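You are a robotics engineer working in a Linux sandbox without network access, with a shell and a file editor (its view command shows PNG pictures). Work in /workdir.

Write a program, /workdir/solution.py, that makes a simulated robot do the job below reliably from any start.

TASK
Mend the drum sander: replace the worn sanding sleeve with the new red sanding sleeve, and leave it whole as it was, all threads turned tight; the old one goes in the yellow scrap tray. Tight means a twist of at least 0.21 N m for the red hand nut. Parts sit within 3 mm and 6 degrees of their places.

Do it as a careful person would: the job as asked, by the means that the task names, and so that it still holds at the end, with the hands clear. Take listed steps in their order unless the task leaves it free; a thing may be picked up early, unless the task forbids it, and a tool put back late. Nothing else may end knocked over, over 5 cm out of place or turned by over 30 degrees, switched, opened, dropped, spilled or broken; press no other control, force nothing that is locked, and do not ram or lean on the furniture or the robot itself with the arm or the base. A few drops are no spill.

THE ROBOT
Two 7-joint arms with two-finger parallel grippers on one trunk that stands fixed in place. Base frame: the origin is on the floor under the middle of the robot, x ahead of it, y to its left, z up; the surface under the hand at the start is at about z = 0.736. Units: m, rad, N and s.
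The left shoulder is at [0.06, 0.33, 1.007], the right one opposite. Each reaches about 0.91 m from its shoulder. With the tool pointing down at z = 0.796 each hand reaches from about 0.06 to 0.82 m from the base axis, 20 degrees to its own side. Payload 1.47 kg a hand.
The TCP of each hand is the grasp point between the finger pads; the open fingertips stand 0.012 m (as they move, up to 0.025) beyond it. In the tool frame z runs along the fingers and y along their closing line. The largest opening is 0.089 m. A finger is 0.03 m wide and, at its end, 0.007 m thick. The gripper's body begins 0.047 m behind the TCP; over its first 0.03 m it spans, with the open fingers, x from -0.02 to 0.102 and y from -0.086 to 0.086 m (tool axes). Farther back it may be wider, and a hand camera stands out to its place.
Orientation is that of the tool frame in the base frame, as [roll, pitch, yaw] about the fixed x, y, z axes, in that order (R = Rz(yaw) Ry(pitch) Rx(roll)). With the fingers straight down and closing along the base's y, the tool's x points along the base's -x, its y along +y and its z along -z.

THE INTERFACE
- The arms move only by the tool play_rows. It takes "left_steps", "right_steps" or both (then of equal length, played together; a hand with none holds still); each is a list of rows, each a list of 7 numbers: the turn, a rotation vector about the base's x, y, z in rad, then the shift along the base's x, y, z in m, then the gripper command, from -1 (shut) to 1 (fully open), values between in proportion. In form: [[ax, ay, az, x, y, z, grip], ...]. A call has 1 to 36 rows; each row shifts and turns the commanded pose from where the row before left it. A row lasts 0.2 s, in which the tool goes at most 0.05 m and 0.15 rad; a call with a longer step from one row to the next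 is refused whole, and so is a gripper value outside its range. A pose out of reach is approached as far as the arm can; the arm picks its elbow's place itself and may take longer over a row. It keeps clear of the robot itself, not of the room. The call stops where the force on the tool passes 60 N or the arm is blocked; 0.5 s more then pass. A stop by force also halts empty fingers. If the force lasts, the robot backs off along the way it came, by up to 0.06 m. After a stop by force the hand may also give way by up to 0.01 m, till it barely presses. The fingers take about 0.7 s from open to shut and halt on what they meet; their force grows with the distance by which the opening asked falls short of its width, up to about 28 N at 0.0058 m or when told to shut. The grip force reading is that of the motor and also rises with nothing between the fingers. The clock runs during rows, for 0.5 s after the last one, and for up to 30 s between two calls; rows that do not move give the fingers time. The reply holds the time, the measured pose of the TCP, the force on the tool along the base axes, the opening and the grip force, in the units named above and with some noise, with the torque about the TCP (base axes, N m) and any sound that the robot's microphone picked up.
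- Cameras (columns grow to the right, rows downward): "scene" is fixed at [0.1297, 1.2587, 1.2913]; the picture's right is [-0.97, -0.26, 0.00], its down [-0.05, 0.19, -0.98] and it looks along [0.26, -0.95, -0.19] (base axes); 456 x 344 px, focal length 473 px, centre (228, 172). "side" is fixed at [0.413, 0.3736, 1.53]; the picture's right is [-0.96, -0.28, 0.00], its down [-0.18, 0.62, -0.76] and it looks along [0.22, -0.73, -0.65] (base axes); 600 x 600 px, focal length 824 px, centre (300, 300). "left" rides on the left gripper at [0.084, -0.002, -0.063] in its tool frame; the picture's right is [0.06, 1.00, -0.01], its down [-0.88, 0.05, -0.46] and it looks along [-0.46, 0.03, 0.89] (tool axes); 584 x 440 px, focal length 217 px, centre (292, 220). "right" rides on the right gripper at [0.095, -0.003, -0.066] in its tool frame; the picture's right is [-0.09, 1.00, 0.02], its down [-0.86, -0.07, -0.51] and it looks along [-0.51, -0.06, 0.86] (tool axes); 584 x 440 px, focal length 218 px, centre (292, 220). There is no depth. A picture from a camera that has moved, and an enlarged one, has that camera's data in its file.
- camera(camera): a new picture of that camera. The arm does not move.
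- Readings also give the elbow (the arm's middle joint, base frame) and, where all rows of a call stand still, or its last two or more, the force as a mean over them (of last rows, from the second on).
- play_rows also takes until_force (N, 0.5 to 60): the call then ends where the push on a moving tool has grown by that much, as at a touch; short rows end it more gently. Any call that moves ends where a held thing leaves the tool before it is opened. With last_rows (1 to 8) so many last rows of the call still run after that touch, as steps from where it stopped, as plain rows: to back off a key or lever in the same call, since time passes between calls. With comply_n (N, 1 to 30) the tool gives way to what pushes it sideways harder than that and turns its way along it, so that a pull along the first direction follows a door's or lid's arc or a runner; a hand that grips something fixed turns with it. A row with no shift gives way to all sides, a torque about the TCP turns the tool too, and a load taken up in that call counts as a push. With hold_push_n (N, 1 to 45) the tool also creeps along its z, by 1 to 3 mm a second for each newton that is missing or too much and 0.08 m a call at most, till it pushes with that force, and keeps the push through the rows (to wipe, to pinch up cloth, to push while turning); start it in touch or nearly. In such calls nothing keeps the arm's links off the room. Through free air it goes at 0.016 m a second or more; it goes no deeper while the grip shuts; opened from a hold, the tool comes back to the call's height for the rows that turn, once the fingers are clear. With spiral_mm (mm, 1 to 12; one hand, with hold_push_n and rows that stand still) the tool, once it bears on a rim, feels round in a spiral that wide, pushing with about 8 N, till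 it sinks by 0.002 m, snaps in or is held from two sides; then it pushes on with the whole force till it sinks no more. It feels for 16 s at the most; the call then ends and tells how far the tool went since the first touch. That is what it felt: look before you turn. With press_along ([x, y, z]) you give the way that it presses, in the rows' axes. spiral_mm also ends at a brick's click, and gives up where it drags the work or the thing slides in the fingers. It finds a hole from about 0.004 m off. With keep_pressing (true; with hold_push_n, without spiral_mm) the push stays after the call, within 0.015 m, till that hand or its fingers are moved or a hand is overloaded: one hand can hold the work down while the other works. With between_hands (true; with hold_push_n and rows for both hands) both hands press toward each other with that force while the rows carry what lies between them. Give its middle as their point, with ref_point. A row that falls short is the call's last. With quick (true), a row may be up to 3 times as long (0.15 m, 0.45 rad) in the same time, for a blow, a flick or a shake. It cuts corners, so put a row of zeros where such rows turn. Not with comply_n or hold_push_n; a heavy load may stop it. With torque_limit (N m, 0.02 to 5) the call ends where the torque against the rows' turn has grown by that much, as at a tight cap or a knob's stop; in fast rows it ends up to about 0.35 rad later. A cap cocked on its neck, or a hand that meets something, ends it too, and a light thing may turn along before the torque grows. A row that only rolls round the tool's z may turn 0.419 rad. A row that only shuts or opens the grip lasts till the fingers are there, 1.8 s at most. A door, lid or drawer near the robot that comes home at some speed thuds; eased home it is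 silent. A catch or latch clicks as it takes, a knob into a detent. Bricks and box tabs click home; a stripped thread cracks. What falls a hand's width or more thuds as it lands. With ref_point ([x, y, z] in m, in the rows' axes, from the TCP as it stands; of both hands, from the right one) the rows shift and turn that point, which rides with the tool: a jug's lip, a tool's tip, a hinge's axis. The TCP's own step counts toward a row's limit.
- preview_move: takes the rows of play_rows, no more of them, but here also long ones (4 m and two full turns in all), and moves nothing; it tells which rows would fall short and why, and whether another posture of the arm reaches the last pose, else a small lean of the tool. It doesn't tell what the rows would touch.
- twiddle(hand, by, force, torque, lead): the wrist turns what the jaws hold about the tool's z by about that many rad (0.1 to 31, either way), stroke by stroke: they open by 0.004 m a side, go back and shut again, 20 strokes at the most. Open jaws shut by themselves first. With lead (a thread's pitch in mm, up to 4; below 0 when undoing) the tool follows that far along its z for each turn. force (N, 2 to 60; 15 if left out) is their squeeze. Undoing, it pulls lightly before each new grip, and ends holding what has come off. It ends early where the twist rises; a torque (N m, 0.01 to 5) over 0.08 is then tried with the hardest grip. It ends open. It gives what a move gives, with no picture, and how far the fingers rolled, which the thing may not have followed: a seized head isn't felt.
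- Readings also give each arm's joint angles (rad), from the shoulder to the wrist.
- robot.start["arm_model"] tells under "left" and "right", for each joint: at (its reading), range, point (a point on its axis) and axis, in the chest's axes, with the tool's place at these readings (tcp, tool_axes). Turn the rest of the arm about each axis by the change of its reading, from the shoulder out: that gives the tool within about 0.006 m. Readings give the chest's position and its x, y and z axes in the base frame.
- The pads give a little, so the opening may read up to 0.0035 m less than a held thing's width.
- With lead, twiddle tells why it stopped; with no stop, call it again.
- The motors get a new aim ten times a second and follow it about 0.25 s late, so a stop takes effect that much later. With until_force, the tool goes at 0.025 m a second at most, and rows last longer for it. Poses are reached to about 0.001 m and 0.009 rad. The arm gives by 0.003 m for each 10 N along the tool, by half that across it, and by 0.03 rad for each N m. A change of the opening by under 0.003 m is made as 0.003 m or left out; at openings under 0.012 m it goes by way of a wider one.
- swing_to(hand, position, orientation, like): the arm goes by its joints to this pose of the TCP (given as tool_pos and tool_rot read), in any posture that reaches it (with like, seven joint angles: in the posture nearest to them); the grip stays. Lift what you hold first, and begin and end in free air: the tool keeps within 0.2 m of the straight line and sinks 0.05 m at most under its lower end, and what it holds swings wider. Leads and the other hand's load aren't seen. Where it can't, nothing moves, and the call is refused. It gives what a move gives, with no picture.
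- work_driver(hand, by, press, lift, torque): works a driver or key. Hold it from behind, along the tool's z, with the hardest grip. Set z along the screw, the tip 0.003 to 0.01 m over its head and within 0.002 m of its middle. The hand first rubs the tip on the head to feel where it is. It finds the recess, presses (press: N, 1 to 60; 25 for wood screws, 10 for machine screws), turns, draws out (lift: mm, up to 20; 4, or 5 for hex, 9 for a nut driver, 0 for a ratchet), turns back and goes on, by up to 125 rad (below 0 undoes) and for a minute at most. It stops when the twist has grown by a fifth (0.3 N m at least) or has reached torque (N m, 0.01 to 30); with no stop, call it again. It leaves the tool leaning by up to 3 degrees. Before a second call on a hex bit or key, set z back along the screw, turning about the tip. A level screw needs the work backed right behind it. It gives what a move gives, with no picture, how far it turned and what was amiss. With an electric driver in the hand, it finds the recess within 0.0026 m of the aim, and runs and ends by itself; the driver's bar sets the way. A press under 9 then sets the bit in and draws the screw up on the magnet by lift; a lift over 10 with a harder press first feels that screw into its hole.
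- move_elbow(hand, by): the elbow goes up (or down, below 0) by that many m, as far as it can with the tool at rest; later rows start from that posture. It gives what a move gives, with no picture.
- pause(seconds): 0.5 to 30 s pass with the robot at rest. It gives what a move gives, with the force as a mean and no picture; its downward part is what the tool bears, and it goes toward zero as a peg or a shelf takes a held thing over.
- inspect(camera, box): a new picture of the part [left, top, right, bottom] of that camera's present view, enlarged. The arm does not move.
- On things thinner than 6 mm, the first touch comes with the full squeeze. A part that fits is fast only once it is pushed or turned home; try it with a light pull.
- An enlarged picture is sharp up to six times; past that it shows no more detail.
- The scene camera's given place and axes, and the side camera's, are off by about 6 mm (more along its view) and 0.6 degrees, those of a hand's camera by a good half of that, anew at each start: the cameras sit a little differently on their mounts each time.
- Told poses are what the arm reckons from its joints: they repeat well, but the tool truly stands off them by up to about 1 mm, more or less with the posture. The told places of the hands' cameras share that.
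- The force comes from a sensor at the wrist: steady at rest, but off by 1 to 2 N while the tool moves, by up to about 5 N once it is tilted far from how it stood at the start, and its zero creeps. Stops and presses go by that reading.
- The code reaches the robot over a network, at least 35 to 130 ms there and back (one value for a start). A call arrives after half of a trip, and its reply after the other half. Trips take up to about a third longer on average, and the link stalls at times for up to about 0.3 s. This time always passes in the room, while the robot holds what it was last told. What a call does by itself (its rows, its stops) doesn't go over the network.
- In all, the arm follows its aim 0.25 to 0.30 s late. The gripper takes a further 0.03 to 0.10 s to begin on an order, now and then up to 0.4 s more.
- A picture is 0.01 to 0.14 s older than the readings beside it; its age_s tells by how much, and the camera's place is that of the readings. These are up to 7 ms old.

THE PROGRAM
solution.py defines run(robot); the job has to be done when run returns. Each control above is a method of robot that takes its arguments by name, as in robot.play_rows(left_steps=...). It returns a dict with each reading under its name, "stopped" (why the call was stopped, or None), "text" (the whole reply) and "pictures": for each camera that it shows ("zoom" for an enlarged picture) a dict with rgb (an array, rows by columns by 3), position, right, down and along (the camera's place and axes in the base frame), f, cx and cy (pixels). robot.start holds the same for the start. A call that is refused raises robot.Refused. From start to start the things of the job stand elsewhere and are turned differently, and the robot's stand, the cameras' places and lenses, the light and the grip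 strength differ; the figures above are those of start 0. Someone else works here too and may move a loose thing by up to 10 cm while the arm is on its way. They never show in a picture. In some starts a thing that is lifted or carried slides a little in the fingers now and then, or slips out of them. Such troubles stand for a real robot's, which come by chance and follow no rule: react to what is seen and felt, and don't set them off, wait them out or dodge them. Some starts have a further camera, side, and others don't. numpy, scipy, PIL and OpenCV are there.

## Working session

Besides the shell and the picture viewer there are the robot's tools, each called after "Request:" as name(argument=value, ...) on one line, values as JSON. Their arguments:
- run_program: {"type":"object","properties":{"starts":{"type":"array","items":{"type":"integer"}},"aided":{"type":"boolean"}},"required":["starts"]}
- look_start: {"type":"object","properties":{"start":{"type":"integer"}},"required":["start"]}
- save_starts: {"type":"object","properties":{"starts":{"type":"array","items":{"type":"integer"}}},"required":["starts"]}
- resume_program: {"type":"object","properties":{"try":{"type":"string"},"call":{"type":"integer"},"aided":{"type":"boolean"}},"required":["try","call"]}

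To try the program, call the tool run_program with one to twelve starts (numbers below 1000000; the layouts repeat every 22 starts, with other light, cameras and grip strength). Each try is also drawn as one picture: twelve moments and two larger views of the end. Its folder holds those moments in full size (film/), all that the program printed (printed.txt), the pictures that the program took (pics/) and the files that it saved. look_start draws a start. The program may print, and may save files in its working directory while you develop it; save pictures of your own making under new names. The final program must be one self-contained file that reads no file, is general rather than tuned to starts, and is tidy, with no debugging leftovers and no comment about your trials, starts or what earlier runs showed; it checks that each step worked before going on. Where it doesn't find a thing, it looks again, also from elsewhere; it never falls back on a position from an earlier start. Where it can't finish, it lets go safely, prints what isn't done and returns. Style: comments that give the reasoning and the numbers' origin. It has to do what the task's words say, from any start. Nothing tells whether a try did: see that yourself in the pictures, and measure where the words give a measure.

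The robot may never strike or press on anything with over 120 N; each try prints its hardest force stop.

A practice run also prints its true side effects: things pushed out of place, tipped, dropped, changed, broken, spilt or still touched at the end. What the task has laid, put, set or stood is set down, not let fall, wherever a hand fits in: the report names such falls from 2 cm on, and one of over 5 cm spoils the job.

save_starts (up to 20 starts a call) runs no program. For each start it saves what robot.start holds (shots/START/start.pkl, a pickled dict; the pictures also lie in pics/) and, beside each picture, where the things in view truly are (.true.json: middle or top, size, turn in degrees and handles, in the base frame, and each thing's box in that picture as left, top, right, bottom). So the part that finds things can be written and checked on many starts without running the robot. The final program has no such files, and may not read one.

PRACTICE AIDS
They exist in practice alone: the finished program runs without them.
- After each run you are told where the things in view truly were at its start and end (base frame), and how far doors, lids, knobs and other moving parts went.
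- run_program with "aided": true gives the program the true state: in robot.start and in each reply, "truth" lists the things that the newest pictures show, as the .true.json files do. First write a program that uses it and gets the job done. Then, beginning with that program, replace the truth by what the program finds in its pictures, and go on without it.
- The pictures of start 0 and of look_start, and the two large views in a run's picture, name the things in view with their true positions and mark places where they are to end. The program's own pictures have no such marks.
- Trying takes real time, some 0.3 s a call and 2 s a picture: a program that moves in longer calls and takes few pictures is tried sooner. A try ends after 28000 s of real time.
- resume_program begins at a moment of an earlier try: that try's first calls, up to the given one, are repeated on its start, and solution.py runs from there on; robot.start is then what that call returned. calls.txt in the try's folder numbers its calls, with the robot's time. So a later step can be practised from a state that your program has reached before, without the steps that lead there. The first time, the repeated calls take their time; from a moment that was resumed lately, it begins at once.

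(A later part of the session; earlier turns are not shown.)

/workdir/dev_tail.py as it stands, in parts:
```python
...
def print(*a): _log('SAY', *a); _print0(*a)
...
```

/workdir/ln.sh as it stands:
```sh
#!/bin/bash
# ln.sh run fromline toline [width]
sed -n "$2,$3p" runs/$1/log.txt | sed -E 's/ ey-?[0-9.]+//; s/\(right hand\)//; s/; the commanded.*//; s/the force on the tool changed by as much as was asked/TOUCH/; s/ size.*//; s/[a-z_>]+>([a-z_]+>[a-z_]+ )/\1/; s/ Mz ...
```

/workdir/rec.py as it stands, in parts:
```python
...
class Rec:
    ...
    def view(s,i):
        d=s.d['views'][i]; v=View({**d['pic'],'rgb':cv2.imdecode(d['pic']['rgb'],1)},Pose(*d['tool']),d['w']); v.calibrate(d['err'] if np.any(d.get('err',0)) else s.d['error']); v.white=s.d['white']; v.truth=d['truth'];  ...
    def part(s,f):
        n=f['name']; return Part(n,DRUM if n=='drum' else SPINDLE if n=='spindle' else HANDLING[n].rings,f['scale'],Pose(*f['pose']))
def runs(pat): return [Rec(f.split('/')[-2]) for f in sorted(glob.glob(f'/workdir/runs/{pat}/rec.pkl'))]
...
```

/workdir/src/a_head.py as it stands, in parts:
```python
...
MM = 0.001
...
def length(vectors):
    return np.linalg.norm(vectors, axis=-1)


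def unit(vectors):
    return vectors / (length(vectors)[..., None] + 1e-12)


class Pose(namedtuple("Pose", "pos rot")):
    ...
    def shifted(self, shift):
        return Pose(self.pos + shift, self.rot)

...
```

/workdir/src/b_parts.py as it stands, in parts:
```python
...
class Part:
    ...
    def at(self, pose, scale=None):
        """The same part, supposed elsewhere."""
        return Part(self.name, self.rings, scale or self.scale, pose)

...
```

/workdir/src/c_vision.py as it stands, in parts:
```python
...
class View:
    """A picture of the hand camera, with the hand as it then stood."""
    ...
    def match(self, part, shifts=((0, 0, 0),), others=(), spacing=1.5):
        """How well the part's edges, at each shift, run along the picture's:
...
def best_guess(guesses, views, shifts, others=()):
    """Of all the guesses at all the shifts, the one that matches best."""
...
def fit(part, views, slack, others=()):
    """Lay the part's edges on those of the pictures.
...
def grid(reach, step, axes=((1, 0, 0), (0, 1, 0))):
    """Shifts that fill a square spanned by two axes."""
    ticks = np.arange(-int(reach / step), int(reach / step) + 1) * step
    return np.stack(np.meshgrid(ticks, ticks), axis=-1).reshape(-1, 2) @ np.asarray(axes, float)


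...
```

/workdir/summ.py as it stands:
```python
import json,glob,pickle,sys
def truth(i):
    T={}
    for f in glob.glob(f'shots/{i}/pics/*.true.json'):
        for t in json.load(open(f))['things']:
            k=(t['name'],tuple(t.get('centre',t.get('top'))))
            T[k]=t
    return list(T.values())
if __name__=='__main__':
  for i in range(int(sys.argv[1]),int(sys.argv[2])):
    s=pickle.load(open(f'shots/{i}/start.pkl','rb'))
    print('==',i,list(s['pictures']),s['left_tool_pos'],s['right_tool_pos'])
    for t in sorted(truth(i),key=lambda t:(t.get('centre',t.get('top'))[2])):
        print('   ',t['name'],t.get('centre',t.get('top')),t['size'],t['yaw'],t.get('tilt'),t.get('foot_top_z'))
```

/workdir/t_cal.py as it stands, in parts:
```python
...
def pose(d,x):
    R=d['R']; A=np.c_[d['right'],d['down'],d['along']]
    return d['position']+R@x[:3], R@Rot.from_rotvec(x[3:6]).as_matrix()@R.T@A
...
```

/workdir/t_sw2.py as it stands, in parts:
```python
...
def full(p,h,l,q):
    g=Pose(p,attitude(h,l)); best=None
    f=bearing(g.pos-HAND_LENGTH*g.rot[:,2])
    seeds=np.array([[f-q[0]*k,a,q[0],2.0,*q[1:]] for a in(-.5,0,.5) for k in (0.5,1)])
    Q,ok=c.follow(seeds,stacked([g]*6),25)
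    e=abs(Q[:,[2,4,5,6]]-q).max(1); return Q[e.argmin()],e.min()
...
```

View /workdir/pics/mont.png

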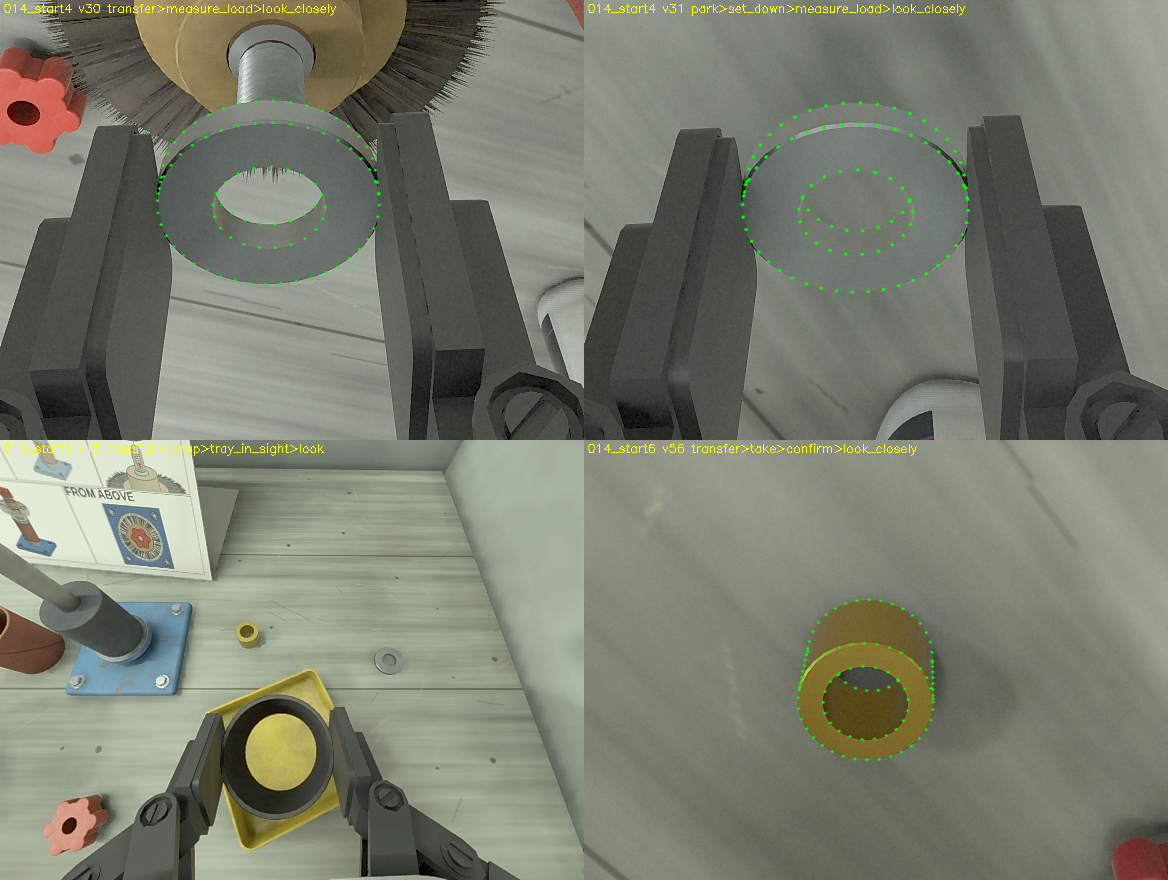

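```bash
cd /workdir; cat > t_m.py <<'E'
from rec import *
from collections import defaultdict
D=defaultdict(list)
for r in runs(sys.argv[1]):
    for f in r.fits:
        w='>'.join(f['where'].split('>')[-2:]); p=r.part(f)
        e=(p.middle-f['truth']['centre'])*1000 if f['truth'] else np.full(3,np.nan)
        D[f['name'],w].append((f['m'],length(e[:2]),e[2]))
for k in sorted(D):
    a=np.array(D[k]); print('%-12s %-26s n%4d m'%(*k,len(a)),np.percentile(a[:,0],[0,10,50]),'xy',np.nanpercentile(a[:,1],[50,100]).round(1),'z',np.nanpercentile(a[:,2],[0,50,100]).round(1))
E
python3 t_m.py '014_*' 2>/dev/null
```

```text
brush wheel  line_up>measure_load       n  10 m [0.67 0.72 0.76] xy [0.5 0.9] z [-1.6  0.2  1. ]
brush wheel  measure_sander             n  12 m [0.79 0.8  0.83] xy [0.5 1.1] z [-1.5  0.7  3.1]
brush wheel  mount>confirm              n   9 m [0.78 0.78 0.79] xy [0.7 1.5] z [-1.2  0.1  1.6]
brush wheel  seek>examine               n   5 m [0.3  0.34 0.51] xy [0.6 4.2] z [-1.7  2.7 19. ]
brush wheel  set_down>confirm           n  10 m [0.81 0.83 0.85] xy [0.6 1.3] z [-1.5 -0.1  1.9]
brush wheel  set_down>measure_load      n  10 m [0.67 0.73 0.81] xy [0.5 1. ] z [-1.3 -0.   0.6]
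brush wheel  take>confirm               n   9 m [0.81 0.82 0.85] xy [0.8 1. ] z [-1.6  0.2  1.8]
brush wheel  transfer>measure_load      n  20 m [0.67 0.71 0.78] xy [0.8 1.5] z [-1.4 -0.   1. ]
drum         mount>line_up              n  10 m [0.91 0.91 0.94] xy [0.8 2. ] z [-1.2 -0.2  2.4]
flange       line_up>measure_load       n  13 m [0.92 0.93 0.94] xy [0.7 1.4] z [-2.6 -0.8 -0.1]
flange       mount>confirm              n  10 m [0.92 0.94 0.95] xy [0.7 1.8] z [-1.8 -0.4  0.6]
flange       mount>measure_load         n   1 m [0.96 0.96 0.96] xy [0.8 0.8] z [-1. -1. -1.]
flange       seek>examine               n   8 m [0.11 0.2  0.88] xy [ 0.8 51.5] z [-0.3  0.  33. ]
flange       set_down>confirm           n  10 m [0.89 0.9  0.95] xy [1. 2.] z [-2.3 -1.1  1.2]
flange       set_down>measure_load      n  10 m [0.84 0.84 0.9 ] xy [0.7 1.5] z [-1.9 -1.  -0.1]
flange       take>confirm               n  10 m [0.88 0.92 0.96] xy [0.9 1.7] z [-2.8 -1.5  0.6]
flange       transfer>measure_load      n  22 m [0.84 0.89 0.92] xy [0.7 1.6] z [-2.2 -1.  -0. ]
hand nut     line_up>measure_load       n  78 m [0.63 0.65 0.67] xy [0.7 1.4] z [-1.9 -0.2  0.5]
hand nut     measure_sander             n  12 m [0.71 0.73 0.75] xy [0.4 1. ] z [-1.6  0.2  2.2]
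hand nut     regrip_nut>sight_nut       n2719 m [0.23 0.67 0.7 ] xy [0.8 1.5] z [-13.6  -0.    2. ]
hand nut     screw_on>sight_nut         n   1 m [0.69 0.69 0.69] xy [0.7 0.7] z [0. 0. 0.]
hand nut     seek>examine               n 426 m [0.   0.09 0.48] xy [ 3.7 70.9] z [-164.9   -0.7   33.7]
hand nut     set_down>confirm           n  12 m [0.84 0.84 0.87] xy [0.5 1.2] z [-2.6 -0.1  3.8]
hand nut     set_down>measure_load      n  12 m [0.63 0.64 0.67] xy [0.9 1.8] z [-1.6 -0.1  1.5]
hand nut     survey>find_sander         n  12 m [0.51 0.55 0.6 ] xy [1.  2.2] z [-2.  -0.7  1.3]
hand nut     take>confirm               n   9 m [0.84 0.85 0.86] xy [0.8 1.2] z [-1.7 -0.3  1.9]
hand nut     transfer>measure_load      n  89 m [0.58 0.6  0.63] xy [0.7 1.6] z [-1.7 -0.1  2.1]
new sleeve   line_up>measure_load       n  10 m [0.92 0.93 0.94] xy [0.9 1.7] z [-1.  -0.1  0.1]
new sleeve   mount>confirm              n  10 m [0.97 0.98 0.98] xy [0.9 2. ] z [-1.2  0.4  2.8]
new sleeve   set_down>confirm           n   6 m [0.94 0.94 0.95] xy [1.1 1.7] z [-1.  -0.1  1.7]
new sleeve   set_down>measure_load      n   6 m [0.83 0.88 0.93] xy [1.  1.2] z [-1.8 -1.2 -0.4]
new sleeve   survey>find_new_sleeve     n  12 m [0.53 0.67 0.82] xy [1.3 2.8] z [-5.9 -0.3  0.3]
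new sleeve   take>confirm               n  17 m [0.8  0.91 0.96] xy [0.9 1.8] z [-7.4 -0.5  1.7]
new sleeve   transfer>measure_load      n  22 m [0.82 0.9  0.93] xy [0.9 1.7] z [-1.7 -0.7  0. ]
spacer       line_up>measure_load       n   9 m [0.68 0.7  0.76] xy [1.  1.5] z [-1.5 -0.7  0.1]
spacer       mount>confirm              n   9 m [0.82 0.83 0.86] xy [0.5 1.3] z [-1.   0.3  1.3]
spacer       seek>examine               n   3 m [0.12 0.12 0.12] xy [28.1 29.3] z [-11.6  18.2  27.3]
spacer       set_down>confirm           n  10 m [0.92 0.93 0.94] xy [0.8 1.4] z [-1.4 -0.3  2.5]
spacer       set_down>measure_load      n  10 m [0.72 0.74 0.77] xy [1.1 1.5] z [-2.1 -0.7 -0.2]
spacer       take>confirm               n  10 m [0.93 0.93 0.94] xy [0.8 1.4] z [-1.6 -0.4  2.1]
spacer       transfer>measure_load      n  19 m [0.69 0.71 0.77] xy [0.9 1.5] z [-2.1 -0.7  0.2]
washer       line_up>measure_load       n   9 m [0.59 0.61 0.66] xy [1.2 1.9] z [-2.3 -1.4 -0.4]
washer       mount>confirm              n   9 m [0.73 0.75 0.79] xy [1.  1.8] z [-0.8  0.5  1.3]
washer       seek>examine               n  12 m [0.25 0.27 0.95] xy [ 1.3 56.2] z [-3.4 -1.3 40. ]
washer       set_down>confirm           n  11 m [0.72 0.78 0.83] xy [0.4 1.7] z [-1.   0.   3.1]
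washer       set_down>measure_load      n  17 m [0.34 0.36 0.6 ] xy [1.9 3.1] z [-3.4 -1.8 -0.3]
washer       take>confirm               n  13 m [0.74 0.78 0.83] xy [0.7 1.9] z [-2.9 -0.1  2.9]
washer       transfer>measure_load      n  37 m [0.36 0.37 0.62] xy [1.6 3.2] z [-3.3 -2.2 -0.4]
worn sleeve  set_down>confirm           n  10 m [0.92 0.93 0.95] xy [0.8 2.1] z [-0.9  0.1  1.4]
worn sleeve  set_down>measure_load      n  10 m [0.89 0.89 0.91] xy [0.6 1.6] z [-1.7 -0.7  0.6]
worn sleeve  transfer>measure_load      n  10 m [0.8  0.88 0.91] xy [0.6 1.3] z [-3.9 -0.8  0.7]
```

```bash
cd /workdir && cat t_dims.py; grep -n "new sleeve v.*ERR \[.* -[5-7]\.[0-9]\]" runs/014_*/log.txt | cut -c1-170; grep -n "not to be seen on the spindle" runs/014_start5/log.txt | head -2; ./ln.sh 014_start5 1022 1034; ./ln.sh 014_start5 1046 1058
```

```text
from rec import *
from summ import truth
def true_scale(i):
    num=den=0
    for k in (i%22,i%22+22):
        if k>39: continue
        T={t['name']:t for t in sorted(truth(k),key=lambda t:t.get('centre',[0,0,0])[2]) if 'centre' in t}
        if 'red sanding sleeve' not in T: continue
        tb=T['red sanding sleeve']['foot_top_z'][0]
        for n,d,top in (('thick washer',34.6,160),('small brush wheel',100,154.9),('steel flange',59.1,99.9),('worn sanding sleeve',55.9,90.8)):
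            if n in T: num+=T[n]['size'][0]*1000*d+.3*(T[n]['foot_top_z'][1]-tb)*1000*top; den+=d*d+.3*top*top
    return num/den
if __name__=='__main__':
  R=runs(sys.argv[1]); print([(r.start,round(true_scale(r.start),3)) for r in R])
  for name in sys.argv[2:]:
    obs=[]
    for r in R:
        s=true_scale(r.start); bias=np.median([r.part(f).middle-f['truth']['centre'] for f in r.fits if f['truth'] and 'confirm' in f['where']],0)*[1,1,0]
        for f in r.fits:
            if f['name']==name and f['truth'] and 'survey' not in f['where'] and f['truth']['tilt']<1 and f['m']>.45:
                p=r.part(f); rot=turn(np.cross(p.axis,UP))@p.pose.rot; p=p.at(None,s); p.pose=Pose(f['truth']['centre']+bias-UP*p.height/2,rot)
                obs.append((p,[r.view(i) for i in f['views']]))
    rings=obs[0][0].rings; nr=min(len(rings),3)
    def feats(own):
        C=np.array([(k,sd,rg.x,rg.y,rad,rg.foot,rg.top) for k,rg in enumerate(rings) if rg.sharp for sd,rad in enumerate((rg.radius,rg.bore)) if rad])
        d=abs(length(own[:,None,:2]-C[:,2:4])-C[:,4])+np.maximum(0,np.maximum(C[:,5]-own[:,2:],own[:,2:]-C[:,6])); c=C[d.argmin(1)]
        k=np.minimum(c[:,0],2).astype(int); face=np.where(abs(own[:,2]-c[:,6])<.7,2,np.where(abs(own[:,2]-c[:,5])<.7,0,1))
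        return k*6+c[:,1].astype(int)*3+face,np.c_[unit(own[:,:2]-c[:,2:4]),0*k],np.c_[unit(c[:,2:4]),0*k]
    n=37; x=np.zeros(n+4*len(obs))
    def pts(x,j,own,F):
        p=obs[j][0]; y=x[n+4*j:n+4*j+4]; g,rad,cen=F
        return p.pose.turned(UP*y[3]*DEG,p.middle).shifted(y[:3]*MM).to_base((own+rad*x[g,None]+UP*x[18+g,None]+cen*x[36])*p.mm)
    for reach in (1.8,1.2,.9,.7):
        D=[]
        for j,(p,V) in enumerate(obs):
            for v in V:
                own,_,nm=v.outline(p); F=feats(own); P=pts(x,j,own,F); off,w=v.nearest_edges(p,P,nm,reach*MM); D.append((j,v,own,F,v.project(P)@[1,1j]+off*nm,nm,np.sqrt(w)*v.pixel_size(p.middle)/MM))
        def res(x): return np.concatenate([((v.project(pts(x,j,own,F))@[1,1j]-t)*np.conj(nm)).real*w/(.25*reach) for j,v,own,F,t,nm,w in D])
        pri=np.r_[[2]*36,1,[6,6,4,.1]*len(obs)]
        for it in range(2):
            r0=res(x); J=np.array([(res(x+.01*e)-r0)/.01 for e in np.eye(len(x))]); w=1/(1+r0**2); x=x-np.linalg.solve((J*w)@J.T+np.diag(pri**2),J@(w*r0)+pri**2*x)
    g=np.concatenate([d[3][0] for d in D]); W=np.concatenate([(d[6]*MM/d[1].pixel_size(obs[d[0]][0].middle))**2 for d in D]); print(name,len(obs),'lobe',x[36].round(2),'pose',x[n:].reshape(-1,4).mean(0),x[n:].reshape(-1,4).std(0))
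    for k in np.unique(g): print('   ring',k//6,['out','bore'][k%6//3],['foot','side','top'][k%3],'n',(g==k).sum(),'w%.2f dr %.2f dz %.2f'%(W[g==k].mean(),x[k],x[18+k]))
runs/014_start10/log.txt:27:FIT survey>find_new_sleeve new sleeve v16 m0.70 [ 743.7 -201.7  762.1] tilt [0. 0.] T0 s0.950 ERR [ 1.7 -0.7 -5.9] true tilt 0 size [0.051, 0.
runs/014_start10/log.txt:242:FIT transfer>take>confirm new sleeve v49 m0.88 [ 741.6 -201.9  760.6] tilt [0. 0.] T0 s0.908 ERR [-0.4 -0.9 -7.4] true tilt 0 size [0.051, 0.
runs/014_start2/log.txt:234:FIT transfer>take>confirm new sleeve v48 m0.80 [ 482.2 -398.4  760.9] tilt [0. 0.] T0 s0.912 ERR [ 1.2 -1.4 -5.1] true tilt 0 size [0.052, 0.0
1058:SAY hand nut: it is not to be seen on the spindle; trying again
 #990 t1709 grasp>set_fingers p [675.1 -65.8 918.2] h140 l0 F [ 0.3 0.6 -0.3] w38.9 g28 q [ 0.4 -0.3 1.3 -1.9]
 #991 t1711 tighten>twist torque_li=0.3400139419468585 p [675.1 -65.8 918.2] h139 l0 F [ 0.2 0.8 -0.5] w38.9 g27 q [ 0.4 -0.3 1.3 -1.9] stopped in row 5 : the torque grew
 #992 t1712 tighten>twist torque_li=0.280027883893717 p [675.1 -65.8 918.2] h139 l0 F [ 0.3 0.8 -0.6] w38.9 g28 q [ 0.4 -0.3 1.3 -1.9] stopped in row 3 : the torque grew 
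 #993 t1713 tighten>twist torque_li=0.2800355211769304 p [675.1 -65.8 918.2] h139 l0 F [ 0.3 0.8 -0.5] w38.9 g28 q [ 0.4 -0.3 1.3 -1.9] stopped in row 3 : the torque grew
 #994 t1714 tighten>twist torque_li=0.2800355211769304 p [675.1 -65.8 918.2] h139 l0 F [ 0.2 0.8 -0.5] w38.9 g27 q [ 0.4 -0.3 1.3 -1.9] stopped in row 3 : the torque grew
 #995 t1715 screw_on>twist torque_li=0.1 p [675. -65.8 917.9] h139 l0 F [-0.1 0.9 -0.3] w39.3 g28 q [ 0.4 -0.3 1.3 -1.9] stopped in row 2 : the torque grew by the amount 
SAY hand nut: it does not take to the thread; trying again
 #996 t1716 back_off>feel until_for=8 p [675. -65.8 917.9] h139 l0 F [-0.7 0.6 -0.4] w39.3 g28 q [ 0.4 -0.3 1.3 -1.9] stopped in row 3 : TOUCH
 #997 t1717 back_off>feel until_for=8 p [675. -65.8 917.9] h139 l0 F [-1.3 0.3 -0.2] w39.3 g28 q [ 0.4 -0.3 1.3 -1.9] stopped in row 3 : TOUCH
 #998 t1718 lower_load>feel until_for=3 p [675. -65.8 917.9] h139 l0 F [-0.9 0.2 -0.3] w39.3 g28 q [ 0.4 -0.3 1.3 -1.9] stopped in row 3 : TOUCH
 #999 t1720 lower_load>feel until_for=3 p [675. -65.8 917.9] h139 l0 F [-0.3 0.5 0. ] w39.3 g28 q [ 0.4 -0.3 1.3 -1.9] stopped in row 2 : TOUCH
 #1000 t1721 let_go>set_fingers p [675.1 -65.8 918. ] h139 l0 F [-0.1 0.9 -0.4] w56.7 g0 q [ 0.4 -0.3 1.3 -1.9]
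 #1001 t1722 back_off>set_fingers p [675. -65.8 917.9] h139 l0 F [-0.1 1. -0.4] w56.7 g0 q [ 0.4 -0.3 1.3 -1.9]
FIT seek>examine hand nut v153 m0.49 [675.9 -66. 900.5] tilt [-1.5 0.8] T2 s0.971 ERR [0.9 0. 0.5] true tilt 0
FIT seek>examine hand nut v153 m0.51 [668.8 -64.9 888.7] tilt [13.5 -2.5] T14 s0.971 ERR [ -6.2 1.1 -11.3] true tilt 0
FIT seek>examine hand nut v153 m0.08 [658. -90.9 919.9] tilt [-25.1 51.5] T88 s0.971 ERR [-17. -24.9 19.9] true tilt 0
FIT seek>examine hand nut v153 m0.35 [673.1 -65. 902.3] tilt [-18.7 3.6] T161 s0.971 ERR [-1.9 1. 2.3] true tilt 0
FIT seek>examine hand nut v153 m0.10 [ 626.1 -108.1 887. ] tilt [-3.5 0.8] T176 s0.971 ERR [-48.9 -42.1 -13. ] true tilt 0
 #1012 t1748 reach_round_nut>set_fingers p [ 496.8 -162.3 1000.6] h21 l20 F [ 0.1 1.1 -0.1] w57.1 g0 q [ 0. 0. 0.7 -0. ]
 #1013 t1751 travel>swing dq 0.04 p [667.2 -64.6 942.8] h-107 l-0 F [ 0. 0.8 -0.2] w57.1 g0 q [-0. 0. 1.3 2.3]
 #1014 t1752 travel>go p [667. -64.7 932. ] h-107 l-0 F [-0.3 0.7 -0.2] w57.1 g0 q [-0. 0. 1.3 2.3]
MERIT 35 of 35
 #1015 t1753 settle>go p [667. -64.7 932.3] h-107 l-0 F [-0.3 0.5 -0.1] w57.1 g0 q [-0. 0. 1.3 2.3]
 #1016 t1755 come_down_on>feel until_for=4.0 p [667.1 -64.4 906.2] h-107 l-0 F [ 0.1 0.5 -0.3] w57.1 g0 q [-0. 0. 1.2 2.3]
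FIT regrip_nut>sight_nut hand nut v154 m0.23 [675. -65.8 886.4] tilt [0. 0.] T0 s0.971 ERR [ 0. 0.2 -13.6] true tilt 0
SAY hand nut: it is not to be seen on the spindle; trying again
```

```bash
cd /workdir && grep -c "not where it was" runs/014_*/log.txt | tr '\n' ' '; for a in 2:376 7:155 9:313 10:319; do s=${a%:*}; l=${a#*:}; echo "== $s"; ./ln.sh 014_start$s $((l-6)) $((l+26)) 175 | grep -v "MERIT\|travel>go.*w0.0\|travel>swing.*w0.0\|back_off\|seek>set" | sed -E 's/ q \[[^]]*\]//' | head -11; done
```

```text
runs/014_start1/log.txt:0 runs/014_start10/log.txt:0 runs/014_start11/log.txt:0 runs/014_start12/log.txt:0 runs/014_start2/log.txt:0 runs/014_start3/log.txt:0 runs/014_start4/log.txt:0 runs/014_start5/log.txt:0 runs/014_start6/log.txt:0 runs/014_start7/log.txt:0 runs/014_start8/log.txt:0 runs/014_start9/log.txt:0 == 2
 #357 t622 settle>go p [571.8 12.4 846.2] h34 l-0 F [ 0.5 0. -0.2] w47.1 g0
 #358 t627 come_down_on>feel until_for=4.0 p [571.4 12.3 762. ] h34 l-0 F [0.5 0.2 0. ] w47.1 g0 stopped in row 22 : TOUCH
 #359 t628 come_down_on>feel until_for=4.0 p [572.8 12.7 762.1] h34 l0 F [0.6 0.1 1.6] w45.5 g0 stopped in row 1 : TOUCH
 #360 t629 settle>go p [572.7 12.3 764.3] h34 l0 F [ 0.6 0.3 -0.1] w45.5 g0
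 #361 t631 grasp>set_fingers p [572.7 12.3 764.2] h34 l0 F [0.4 0.4 0.1] w31.3 g28
 #362 t633 rise>feel until_for=10 p [572.3 12.2 807.3] h34 l0 F [ 0.2 -0.3 0. ] w0.0 g22 stopped in row 12 : the held thing left the tool
SAY washer: it slipped out of the fingers; trying again
 #363 t635 let_go>set_fingers p [572.2 12.2 807.1] h34 l0 F [ 0. -0.1 -0.1] w45.5 g0
FIT seek>examine washer v70 m0.95 [568. 12.4 739.6] tilt [ 0.2 -2.6] T3 s0.912 ERR [-0. 0.4 -0.4] true tilt 0
FIT seek>examine washer v70 m0.94 [568. 12.4 741. ] tilt [6.8 0.5] T7 s0.912 ERR [0. 0.4 1. ] true tilt 0
FIT seek>examine washer v70 m0.25 [605.4 29.3 760.9] tilt [-56.9 6.3] T88 s0.912 ERR [37.4 17.3 20.9] true tilt 0
== 7
 #153 t275 grasp>set_fingers p [664.6 -79.8 891.6] h22 l0 F [0. 0.1 0.6] w34.0 g28
 #154 t279 rise>feel until_for=10 p [664.2 -80. 956.3] h22 l0 F [ 0.2 0. -0.5] w34.0 g28
FIT transfer>measure_load brush wheel v33 m0.79 [663.9 -79.7 927.5] tilt [-1. -0.] T1 s0.945 ERR [-0.1 0.3 0.5] true tilt 0
 #156 t282 travel>go p [663.9 -80. 971.8] h22 l0 F [ 0. 0.1 -0.5] w34.0 g28
 #157 t283 travel>swing dq 0.03 p [429.6 80.5 973.2] h48 l0 F [-0.5 0.1 0. ] w34.0 g28
SAY brush wheel: it slipped out of the fingers; trying again
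 #159 t286 let_go>set_fingers p [430.4 79.8 857.4] h48 l0 F [-0.2 0.2 0.2] w47.9 g0
FIT seek>examine brush wheel v35 m0.88 [429.8 77.3 750.4] tilt [ 0. -0.1] T0 s0.945 ERR [-0.2 0.3 1.4] true tilt 0
FIT seek>examine brush wheel v35 m0.40 [429.4 76.9 756.9] tilt [-12.6 -11.2] T17 s0.945 ERR [-0.6 -0.1 7.9] true tilt 0
FIT seek>examine brush wheel v35 m0.30 [431.8 76.9 768. ] tilt [-49.3 -29.2] T90 s0.945 ERR [ 1.8 -0.1 19. ] true tilt 0
FIT seek>examine brush wheel v35 m0.51 [425.8 76.9 747.3] tilt [-11.4 -1.5] T168 s0.945 ERR [-4.2 -0.1 -1.7] true tilt 0
== 9
 #301 t556 settle>go p [683.3 -39.8 943.8] h25 l39 F [-0.1 -0.3 -1.6] w54.5 g27
 #302 t557 settle>go p [684.1 -38.7 944.6] h25 l39 F [-0.2 -0.3 -1.8] w54.5 g28
 #303 t558 settle>go p [683.4 -39.7 944. ] h25 l39 F [-0.1 -0.1 -1.4] w54.5 g27
 #304 t559 settle>go p [683.4 -39.7 944. ] h25 l39 F [-0.1 -0.4 -1.4] w54.5 g28
 #305 t560 settle>go p [684.5 -38.9 943.7] h25 l39 F [-0.5 -0.3 -1.4] w54.5 g28
 #306 t566 lower_load>feel until_for=5 p [685. -39.8 856.3] h25 l39 F [ 0.2 -0.7 0.2] w55.2 g0 stopped in row 24 : TOUCH
SAY flange: it slipped out of the fingers; trying again
 #307 t567 let_go>set_fingers p [683.8 -39.4 854.5] h25 l39 F [-0.4 -0.3 -0.4] w69.2 g0
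FIT seek>examine flange v60 m0.88 [686.5 -39.5 830. ] tilt [0.2 0.7] T1 s0.936 ERR [ 0.5 -0.5 0. ] true tilt 0
FIT seek>examine flange v60 m0.88 [686.5 -39.5 830. ] tilt [0.2 0.8] T1 s0.936 ERR [ 0.5 -0.5 0. ] true tilt 0
FIT seek>examine flange v60 m0.77 [686.1 -39.4 830.5] tilt [12.3 -7.6] T15 s0.936 ERR [ 0.1 -0.4 0.5] true tilt 0
== 10
 #302 t530 settle>go p [ 679.7 -101.4 936.3] h20 l39 F [ 0.2 -0.6 -1.3] w53.7 g28
 #303 t530 settle>go p [ 678.9 -102.6 937. ] h20 l39 F [ 0.3 -0.6 -1.5] w53.7 g28
 #304 t533 lower_load>feel until_for=5 p [ 679.2 -102. 908.4] h20 l39 F [ 0.2 -0.7 -1.4] w53.7 g28 stopped in row 10 : TOUCH
 #305 t534 lower_load>feel until_for=5 p [ 679.2 -101.7 908. ] h20 l39 F [-0.1 -0.7 -1.5] w53.7 g28 stopped in row 3 : TOUCH
FIT mount>measure_load flange v60 m0.96 [ 682.3 -101.1 884. ] tilt [4.3 1.5] T5 s0.908 ERR [-0.7 -0.1 -1. ] true tilt 5
 #307 t541 mount>feel_round hold_push=8 spiral_mm=3 p [ 677.9 -102.4 846.5] h19 l39 F [-1.1 -1.2 -1.7] w53.1 g28 the right tool went since the first touc
SAY flange: it slipped out of the fingers; trying again
 #308 t543 let_go>set_fingers p [ 677.5 -101.1 847.5] h19 l39 F [ 0. -0.6 -0.5] w67.2 g0
FIT seek>examine flange v62 m0.91 [ 681.6 -101.7 827. ] tilt [-0.3 0.9] T1 s0.908 ERR [-0.4 -0.7 0. ] true tilt 0
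FIT seek>examine flange v62 m0.91 [ 681.6 -101.7 827. ] tilt [-0.3 0.9] T1 s0.908 ERR [-0.4 -0.7 0. ] true tilt 0
FIT seek>examine flange v62 m0.88 [ 681.2 -101.5 826.7] tilt [ 3.7 -2.1] T4 s0.908 ERR [-0.8 -0.5 -0.3] true tilt 0
```

```bash
cd /workdir; sed -n 318p runs/014_start10/log.txt | cut -c150-; sed -n 312p runs/014_start9/log.txt | cut -c150-; grep -h "feel_round" runs/014_*/log.txt | wc -l; python3 t_dims.py '014_start1[02]' washer 2>&1 | tail -12
```

```text
1  0. ] ey-0.26 the right tool went since the first touch: [-0.0011, -0.0001, -0.004] stopped in row 5 (right hand): the held thing left the tool; the commanded pose is now the measured one
 stopped in row 24 (right hand): the force on the tool changed by as much as was asked; the commanded pose now lies on the row's li
1
[(10, 0.912), (12, 0.978)]
washer 14 lobe 0.0 pose [-0.11  0.14  0.01  4.17] [0.18 0.22 0.21 6.44]
   ring 0 out foot n 485 w0.78 dr -0.12 dz 0.10
   ring 0 out side n 56 w0.82 dr -0.10 dz 0.00
   ring 0 out top n 1022 w0.88 dr -0.08 dz -0.01
   ring 0 bore foot n 229 w0.71 dr -0.00 dz 0.16
   ring 0 bore top n 504 w0.80 dr -0.11 dz 0.20
```

```bash
cd /workdir && grep "hand nut v" runs/014_start12/log.txt | awk '{print $2,$5,$6}' | sed -n '2,3p;11,15p' ; python3 rec.py 2 1 014_start12:19,21,29,31
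```

```text
measure_sander v19 m0.75
transfer>undo_nut>regrip_nut>sight_nut v20 m0.71
transfer>undo_nut>regrip_nut>sight_nut v28 m0.69
transfer>measure_load v29 m0.63
transfer>park>set_down>measure_load v30 m0.69
transfer>park>set_down>confirm v31 m0.86
transfer>take>confirm v70 m0.86
```

View /workdir/pics/mont.png

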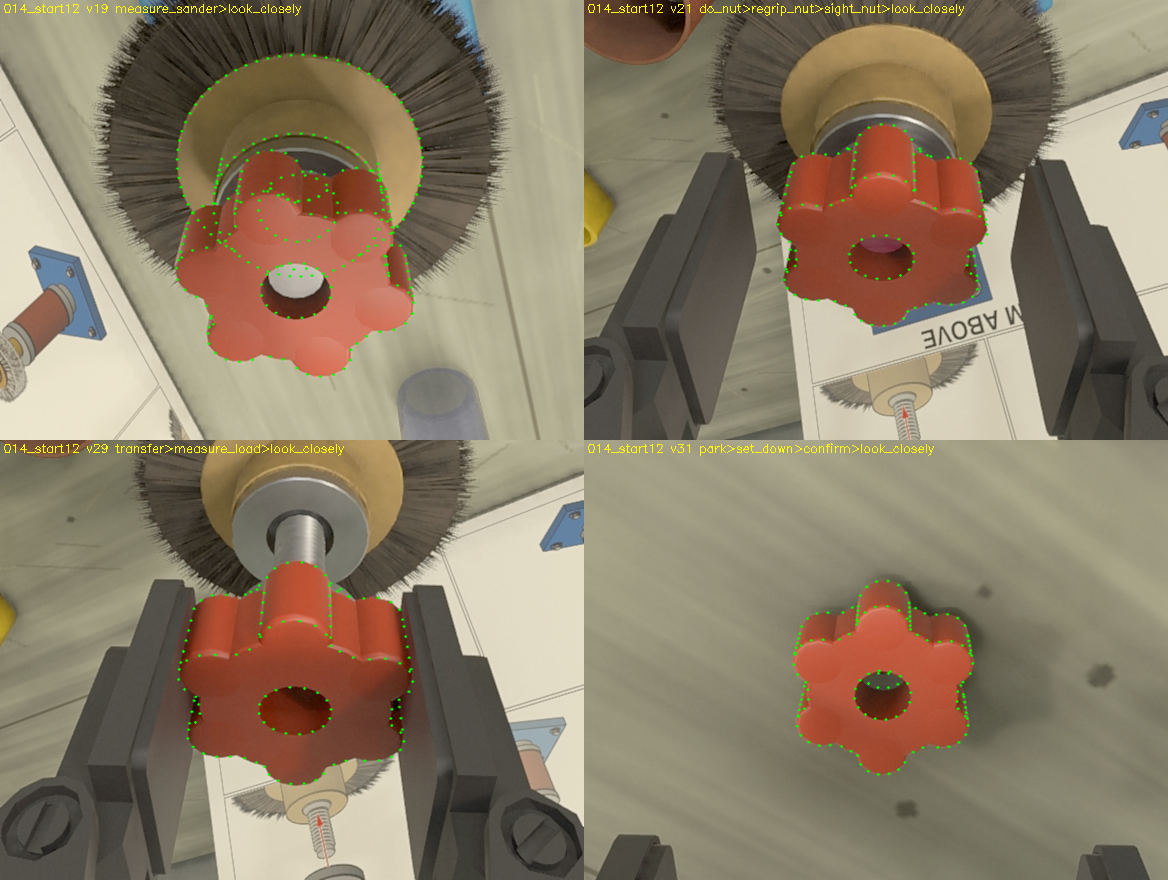

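```bash
cd /workdir && cat > t_edge.py <<'E'
from rec import *
from collections import defaultdict
from multiprocessing import Pool
old=View.edge_field
def mk(k,mode):
    def ef(self,blur):
        key=(blur,k,mode)
        if key not in self._fields:
            image=cv2.GaussianBlur(np.log(self.rgb.astype(np.float32)+15),(0,0),blur)@np.float32([[1,1,1],[1,0,-2],[1,-1,1]])
            slope=np.gradient(image,axis=1)+1j*np.gradient(image,axis=0)
            slope/=np.median(abs(slope),axis=(0,1))+1e-5
            field,energy=(slope**2).sum(2),(abs(slope)**2).sum(2)
            self._fields[key]=field,field/(energy+k*np.median(energy))
        return self._fields[key]
    return ef
def job(run):
    r=Rec(run); out=[]; n=defaultdict(int)
    for f in r.fits:
        w=f['where'].split('>')[-1]
        if not f['truth'] or w not in('measure_load','confirm') or n[f['name'],w]>=(3 if f['name']=='washer' else 1): continue
        n[f['name'],w]+=1; p=r.part(f); v=r.view(f['views'][0]); row=[]
        p=p.at(p.pose.shifted((f['truth']['centre']-p.middle)*[0,0,w=='measure_load']*.5))
        for ef in (old,mk(3,0),mk(1.5,0)):
            View.edge_field=ef
            g=best_guess([p],[v],grid(.004,MM)); q,m=fit(g,[v],[.003,.003,.003 if w=='measure_load' else .0003]+[.03*(w=='measure_load')]*3+[0])
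            S=grid(.06,.002); S=S[length(S)>.02]; e=(q.middle-f['truth']['centre'])*1000
            row+=[m,v.match(q,S).max(),length(e[:2]),e[2]]
        out.append(((f['name'],w),row))
    return out
D=defaultdict(list)
for o in Pool(6).map(job,[f'014_start{i}' for i in range(1,13)]):
    for k,row in o: D[k].append(row)
for k in sorted(D):
    a=np.array(D[k]); print('%-12s %-12s'%k,*['| m%.2f %.2f false%.2f xy%.1f %.1f z%.1f'%(a[:,i].min(),np.median(a[:,i]),a[:,i+1].max(),np.median(a[:,i+2]),a[:,i+2].max(),np.median(a[:,i+3])) for i in(0,4,8)])
E
nproc; OMP_NUM_THREADS=1 python3 t_edge.py
```

```text
2
brush wheel  confirm      | m0.81 0.85 false0.21 xy0.6 1.1 z-0.2 | m0.80 0.82 false0.16 xy0.8 1.3 z0.6 | m0.82 0.83 false0.20 xy0.8 1.3 z0.6
brush wheel  measure_load | m0.67 0.76 false0.23 xy0.8 1.5 z0.4 | m0.71 0.78 false0.22 xy1.5 2.2 z0.9 | m0.76 0.82 false0.23 xy1.5 2.2 z0.9
flange       confirm      | m0.89 0.95 false0.22 xy0.9 1.9 z-1.4 | m0.94 0.95 false0.19 xy0.9 1.9 z-1.4 | m0.95 0.96 false0.21 xy0.9 1.9 z-1.4
flange       measure_load | m0.90 0.94 false0.25 xy0.6 1.6 z-0.7 | m0.90 0.92 false0.24 xy0.6 1.7 z-0.2 | m0.90 0.93 false0.25 xy0.6 1.7 z-0.3
hand nut     confirm      | m0.84 0.87 false0.19 xy0.6 1.2 z-0.3 | m0.83 0.84 false0.17 xy0.6 1.2 z-0.2 | m0.83 0.85 false0.18 xy0.6 1.2 z-0.2
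hand nut     measure_load | m0.60 0.63 false0.18 xy0.5 1.0 z0.7 | m0.63 0.68 false0.19 xy0.5 1.2 z0.5 | m0.64 0.68 false0.21 xy0.5 1.1 z0.5
new sleeve   confirm      | m0.78 0.96 false0.25 xy0.8 1.9 z-0.6 | m0.84 0.98 false0.23 xy0.6 1.9 z-0.7 | m0.84 0.99 false0.24 xy0.6 1.9 z-0.7
new sleeve   measure_load | m0.82 0.94 false0.20 xy0.5 1.7 z-0.6 | m0.92 0.95 false0.18 xy0.5 1.7 z-0.6 | m0.93 0.96 false0.19 xy0.5 1.7 z-0.6
spacer       confirm      | m0.92 0.94 false0.22 xy0.7 1.4 z-0.4 | m0.96 0.97 false0.19 xy0.7 1.3 z-0.5 | m0.96 0.97 false0.22 xy0.7 1.3 z-0.5
spacer       measure_load | m0.70 0.75 false0.30 xy0.9 1.4 z-0.5 | m0.81 0.86 false0.27 xy0.9 1.7 z-0.9 | m0.84 0.87 false0.28 xy0.9 1.7 z-0.9
washer       confirm      | m0.59 0.82 false0.19 xy0.7 1.9 z0.3 | m0.69 0.87 false0.26 xy0.7 1.7 z0.3 | m0.72 0.89 false0.27 xy0.7 1.7 z0.3
washer       measure_load | m0.39 0.63 false0.33 xy1.2 2.7 z-1.1 | m0.60 0.73 false0.34 xy1.2 2.7 z-1.1 | m0.66 0.77 false0.35 xy1.2 2.7 z-1.0
worn sleeve  confirm      | m0.92 0.95 false0.24 xy0.8 2.1 z-0.0 | m0.93 0.95 false0.22 xy0.8 2.2 z-0.5 | m0.95 0.96 false0.23 xy0.8 2.2 z-0.5
worn sleeve  measure_load | m0.89 0.91 false0.18 xy0.7 1.3 z-0.7 | m0.81 0.86 false0.22 xy0.8 1.2 z-0.6 | m0.83 0.88 false0.23 xy0.8 1.2 z-0.6
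```

```bash
cd /workdir && python3 - <<'E'
s=open('t_edge.py').read()
s=s.replace("@np.float32([[1,1,1],[1,0,-2],[1,-1,1]])","@unit(np.float32([[1,1,1],[1,0,-1],[1,-2,1]])).T")
s=s.replace("            slope/=np","            plain=(slope**2).sum(2)\n            slope/=np").replace("self._fields[key]=field,","self._fields[key]=plain,")
s=s.replace("(old,mk(3,0),mk(1.5,0))","(mk(2,0),)").replace("(0,4,8)","(0,)").replace("Pool(6)","Pool(2)")
open('t_edge.py','w').write(s)
E
OMP_NUM_THREADS=1 python3 t_edge.py
```

```text
brush wheel  confirm      | m0.81 0.83 false0.19 xy0.6 1.1 z-0.2
brush wheel  measure_load | m0.75 0.81 false0.23 xy0.8 1.5 z0.3
flange       confirm      | m0.95 0.96 false0.20 xy0.9 1.9 z-1.4
flange       measure_load | m0.91 0.93 false0.26 xy0.6 1.6 z-0.7
hand nut     confirm      | m0.83 0.85 false0.18 xy0.6 1.2 z-0.3
hand nut     measure_load | m0.64 0.68 false0.20 xy0.5 1.0 z0.7
new sleeve   confirm      | m0.82 0.98 false0.24 xy0.8 1.9 z-0.6
new sleeve   measure_load | m0.93 0.96 false0.19 xy0.5 1.7 z-0.6
spacer       confirm      | m0.96 0.97 false0.21 xy0.7 1.4 z-0.4
spacer       measure_load | m0.82 0.87 false0.28 xy0.9 1.4 z-0.5
washer       confirm      | m0.70 0.88 false0.26 xy0.7 1.9 z0.3
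washer       measure_load | m0.64 0.75 false0.36 xy1.2 2.6 z-1.0
worn sleeve  confirm      | m0.94 0.96 false0.22 xy0.8 2.1 z-0.0
worn sleeve  measure_load | m0.82 0.87 false0.22 xy0.7 1.3 z-0.7
```

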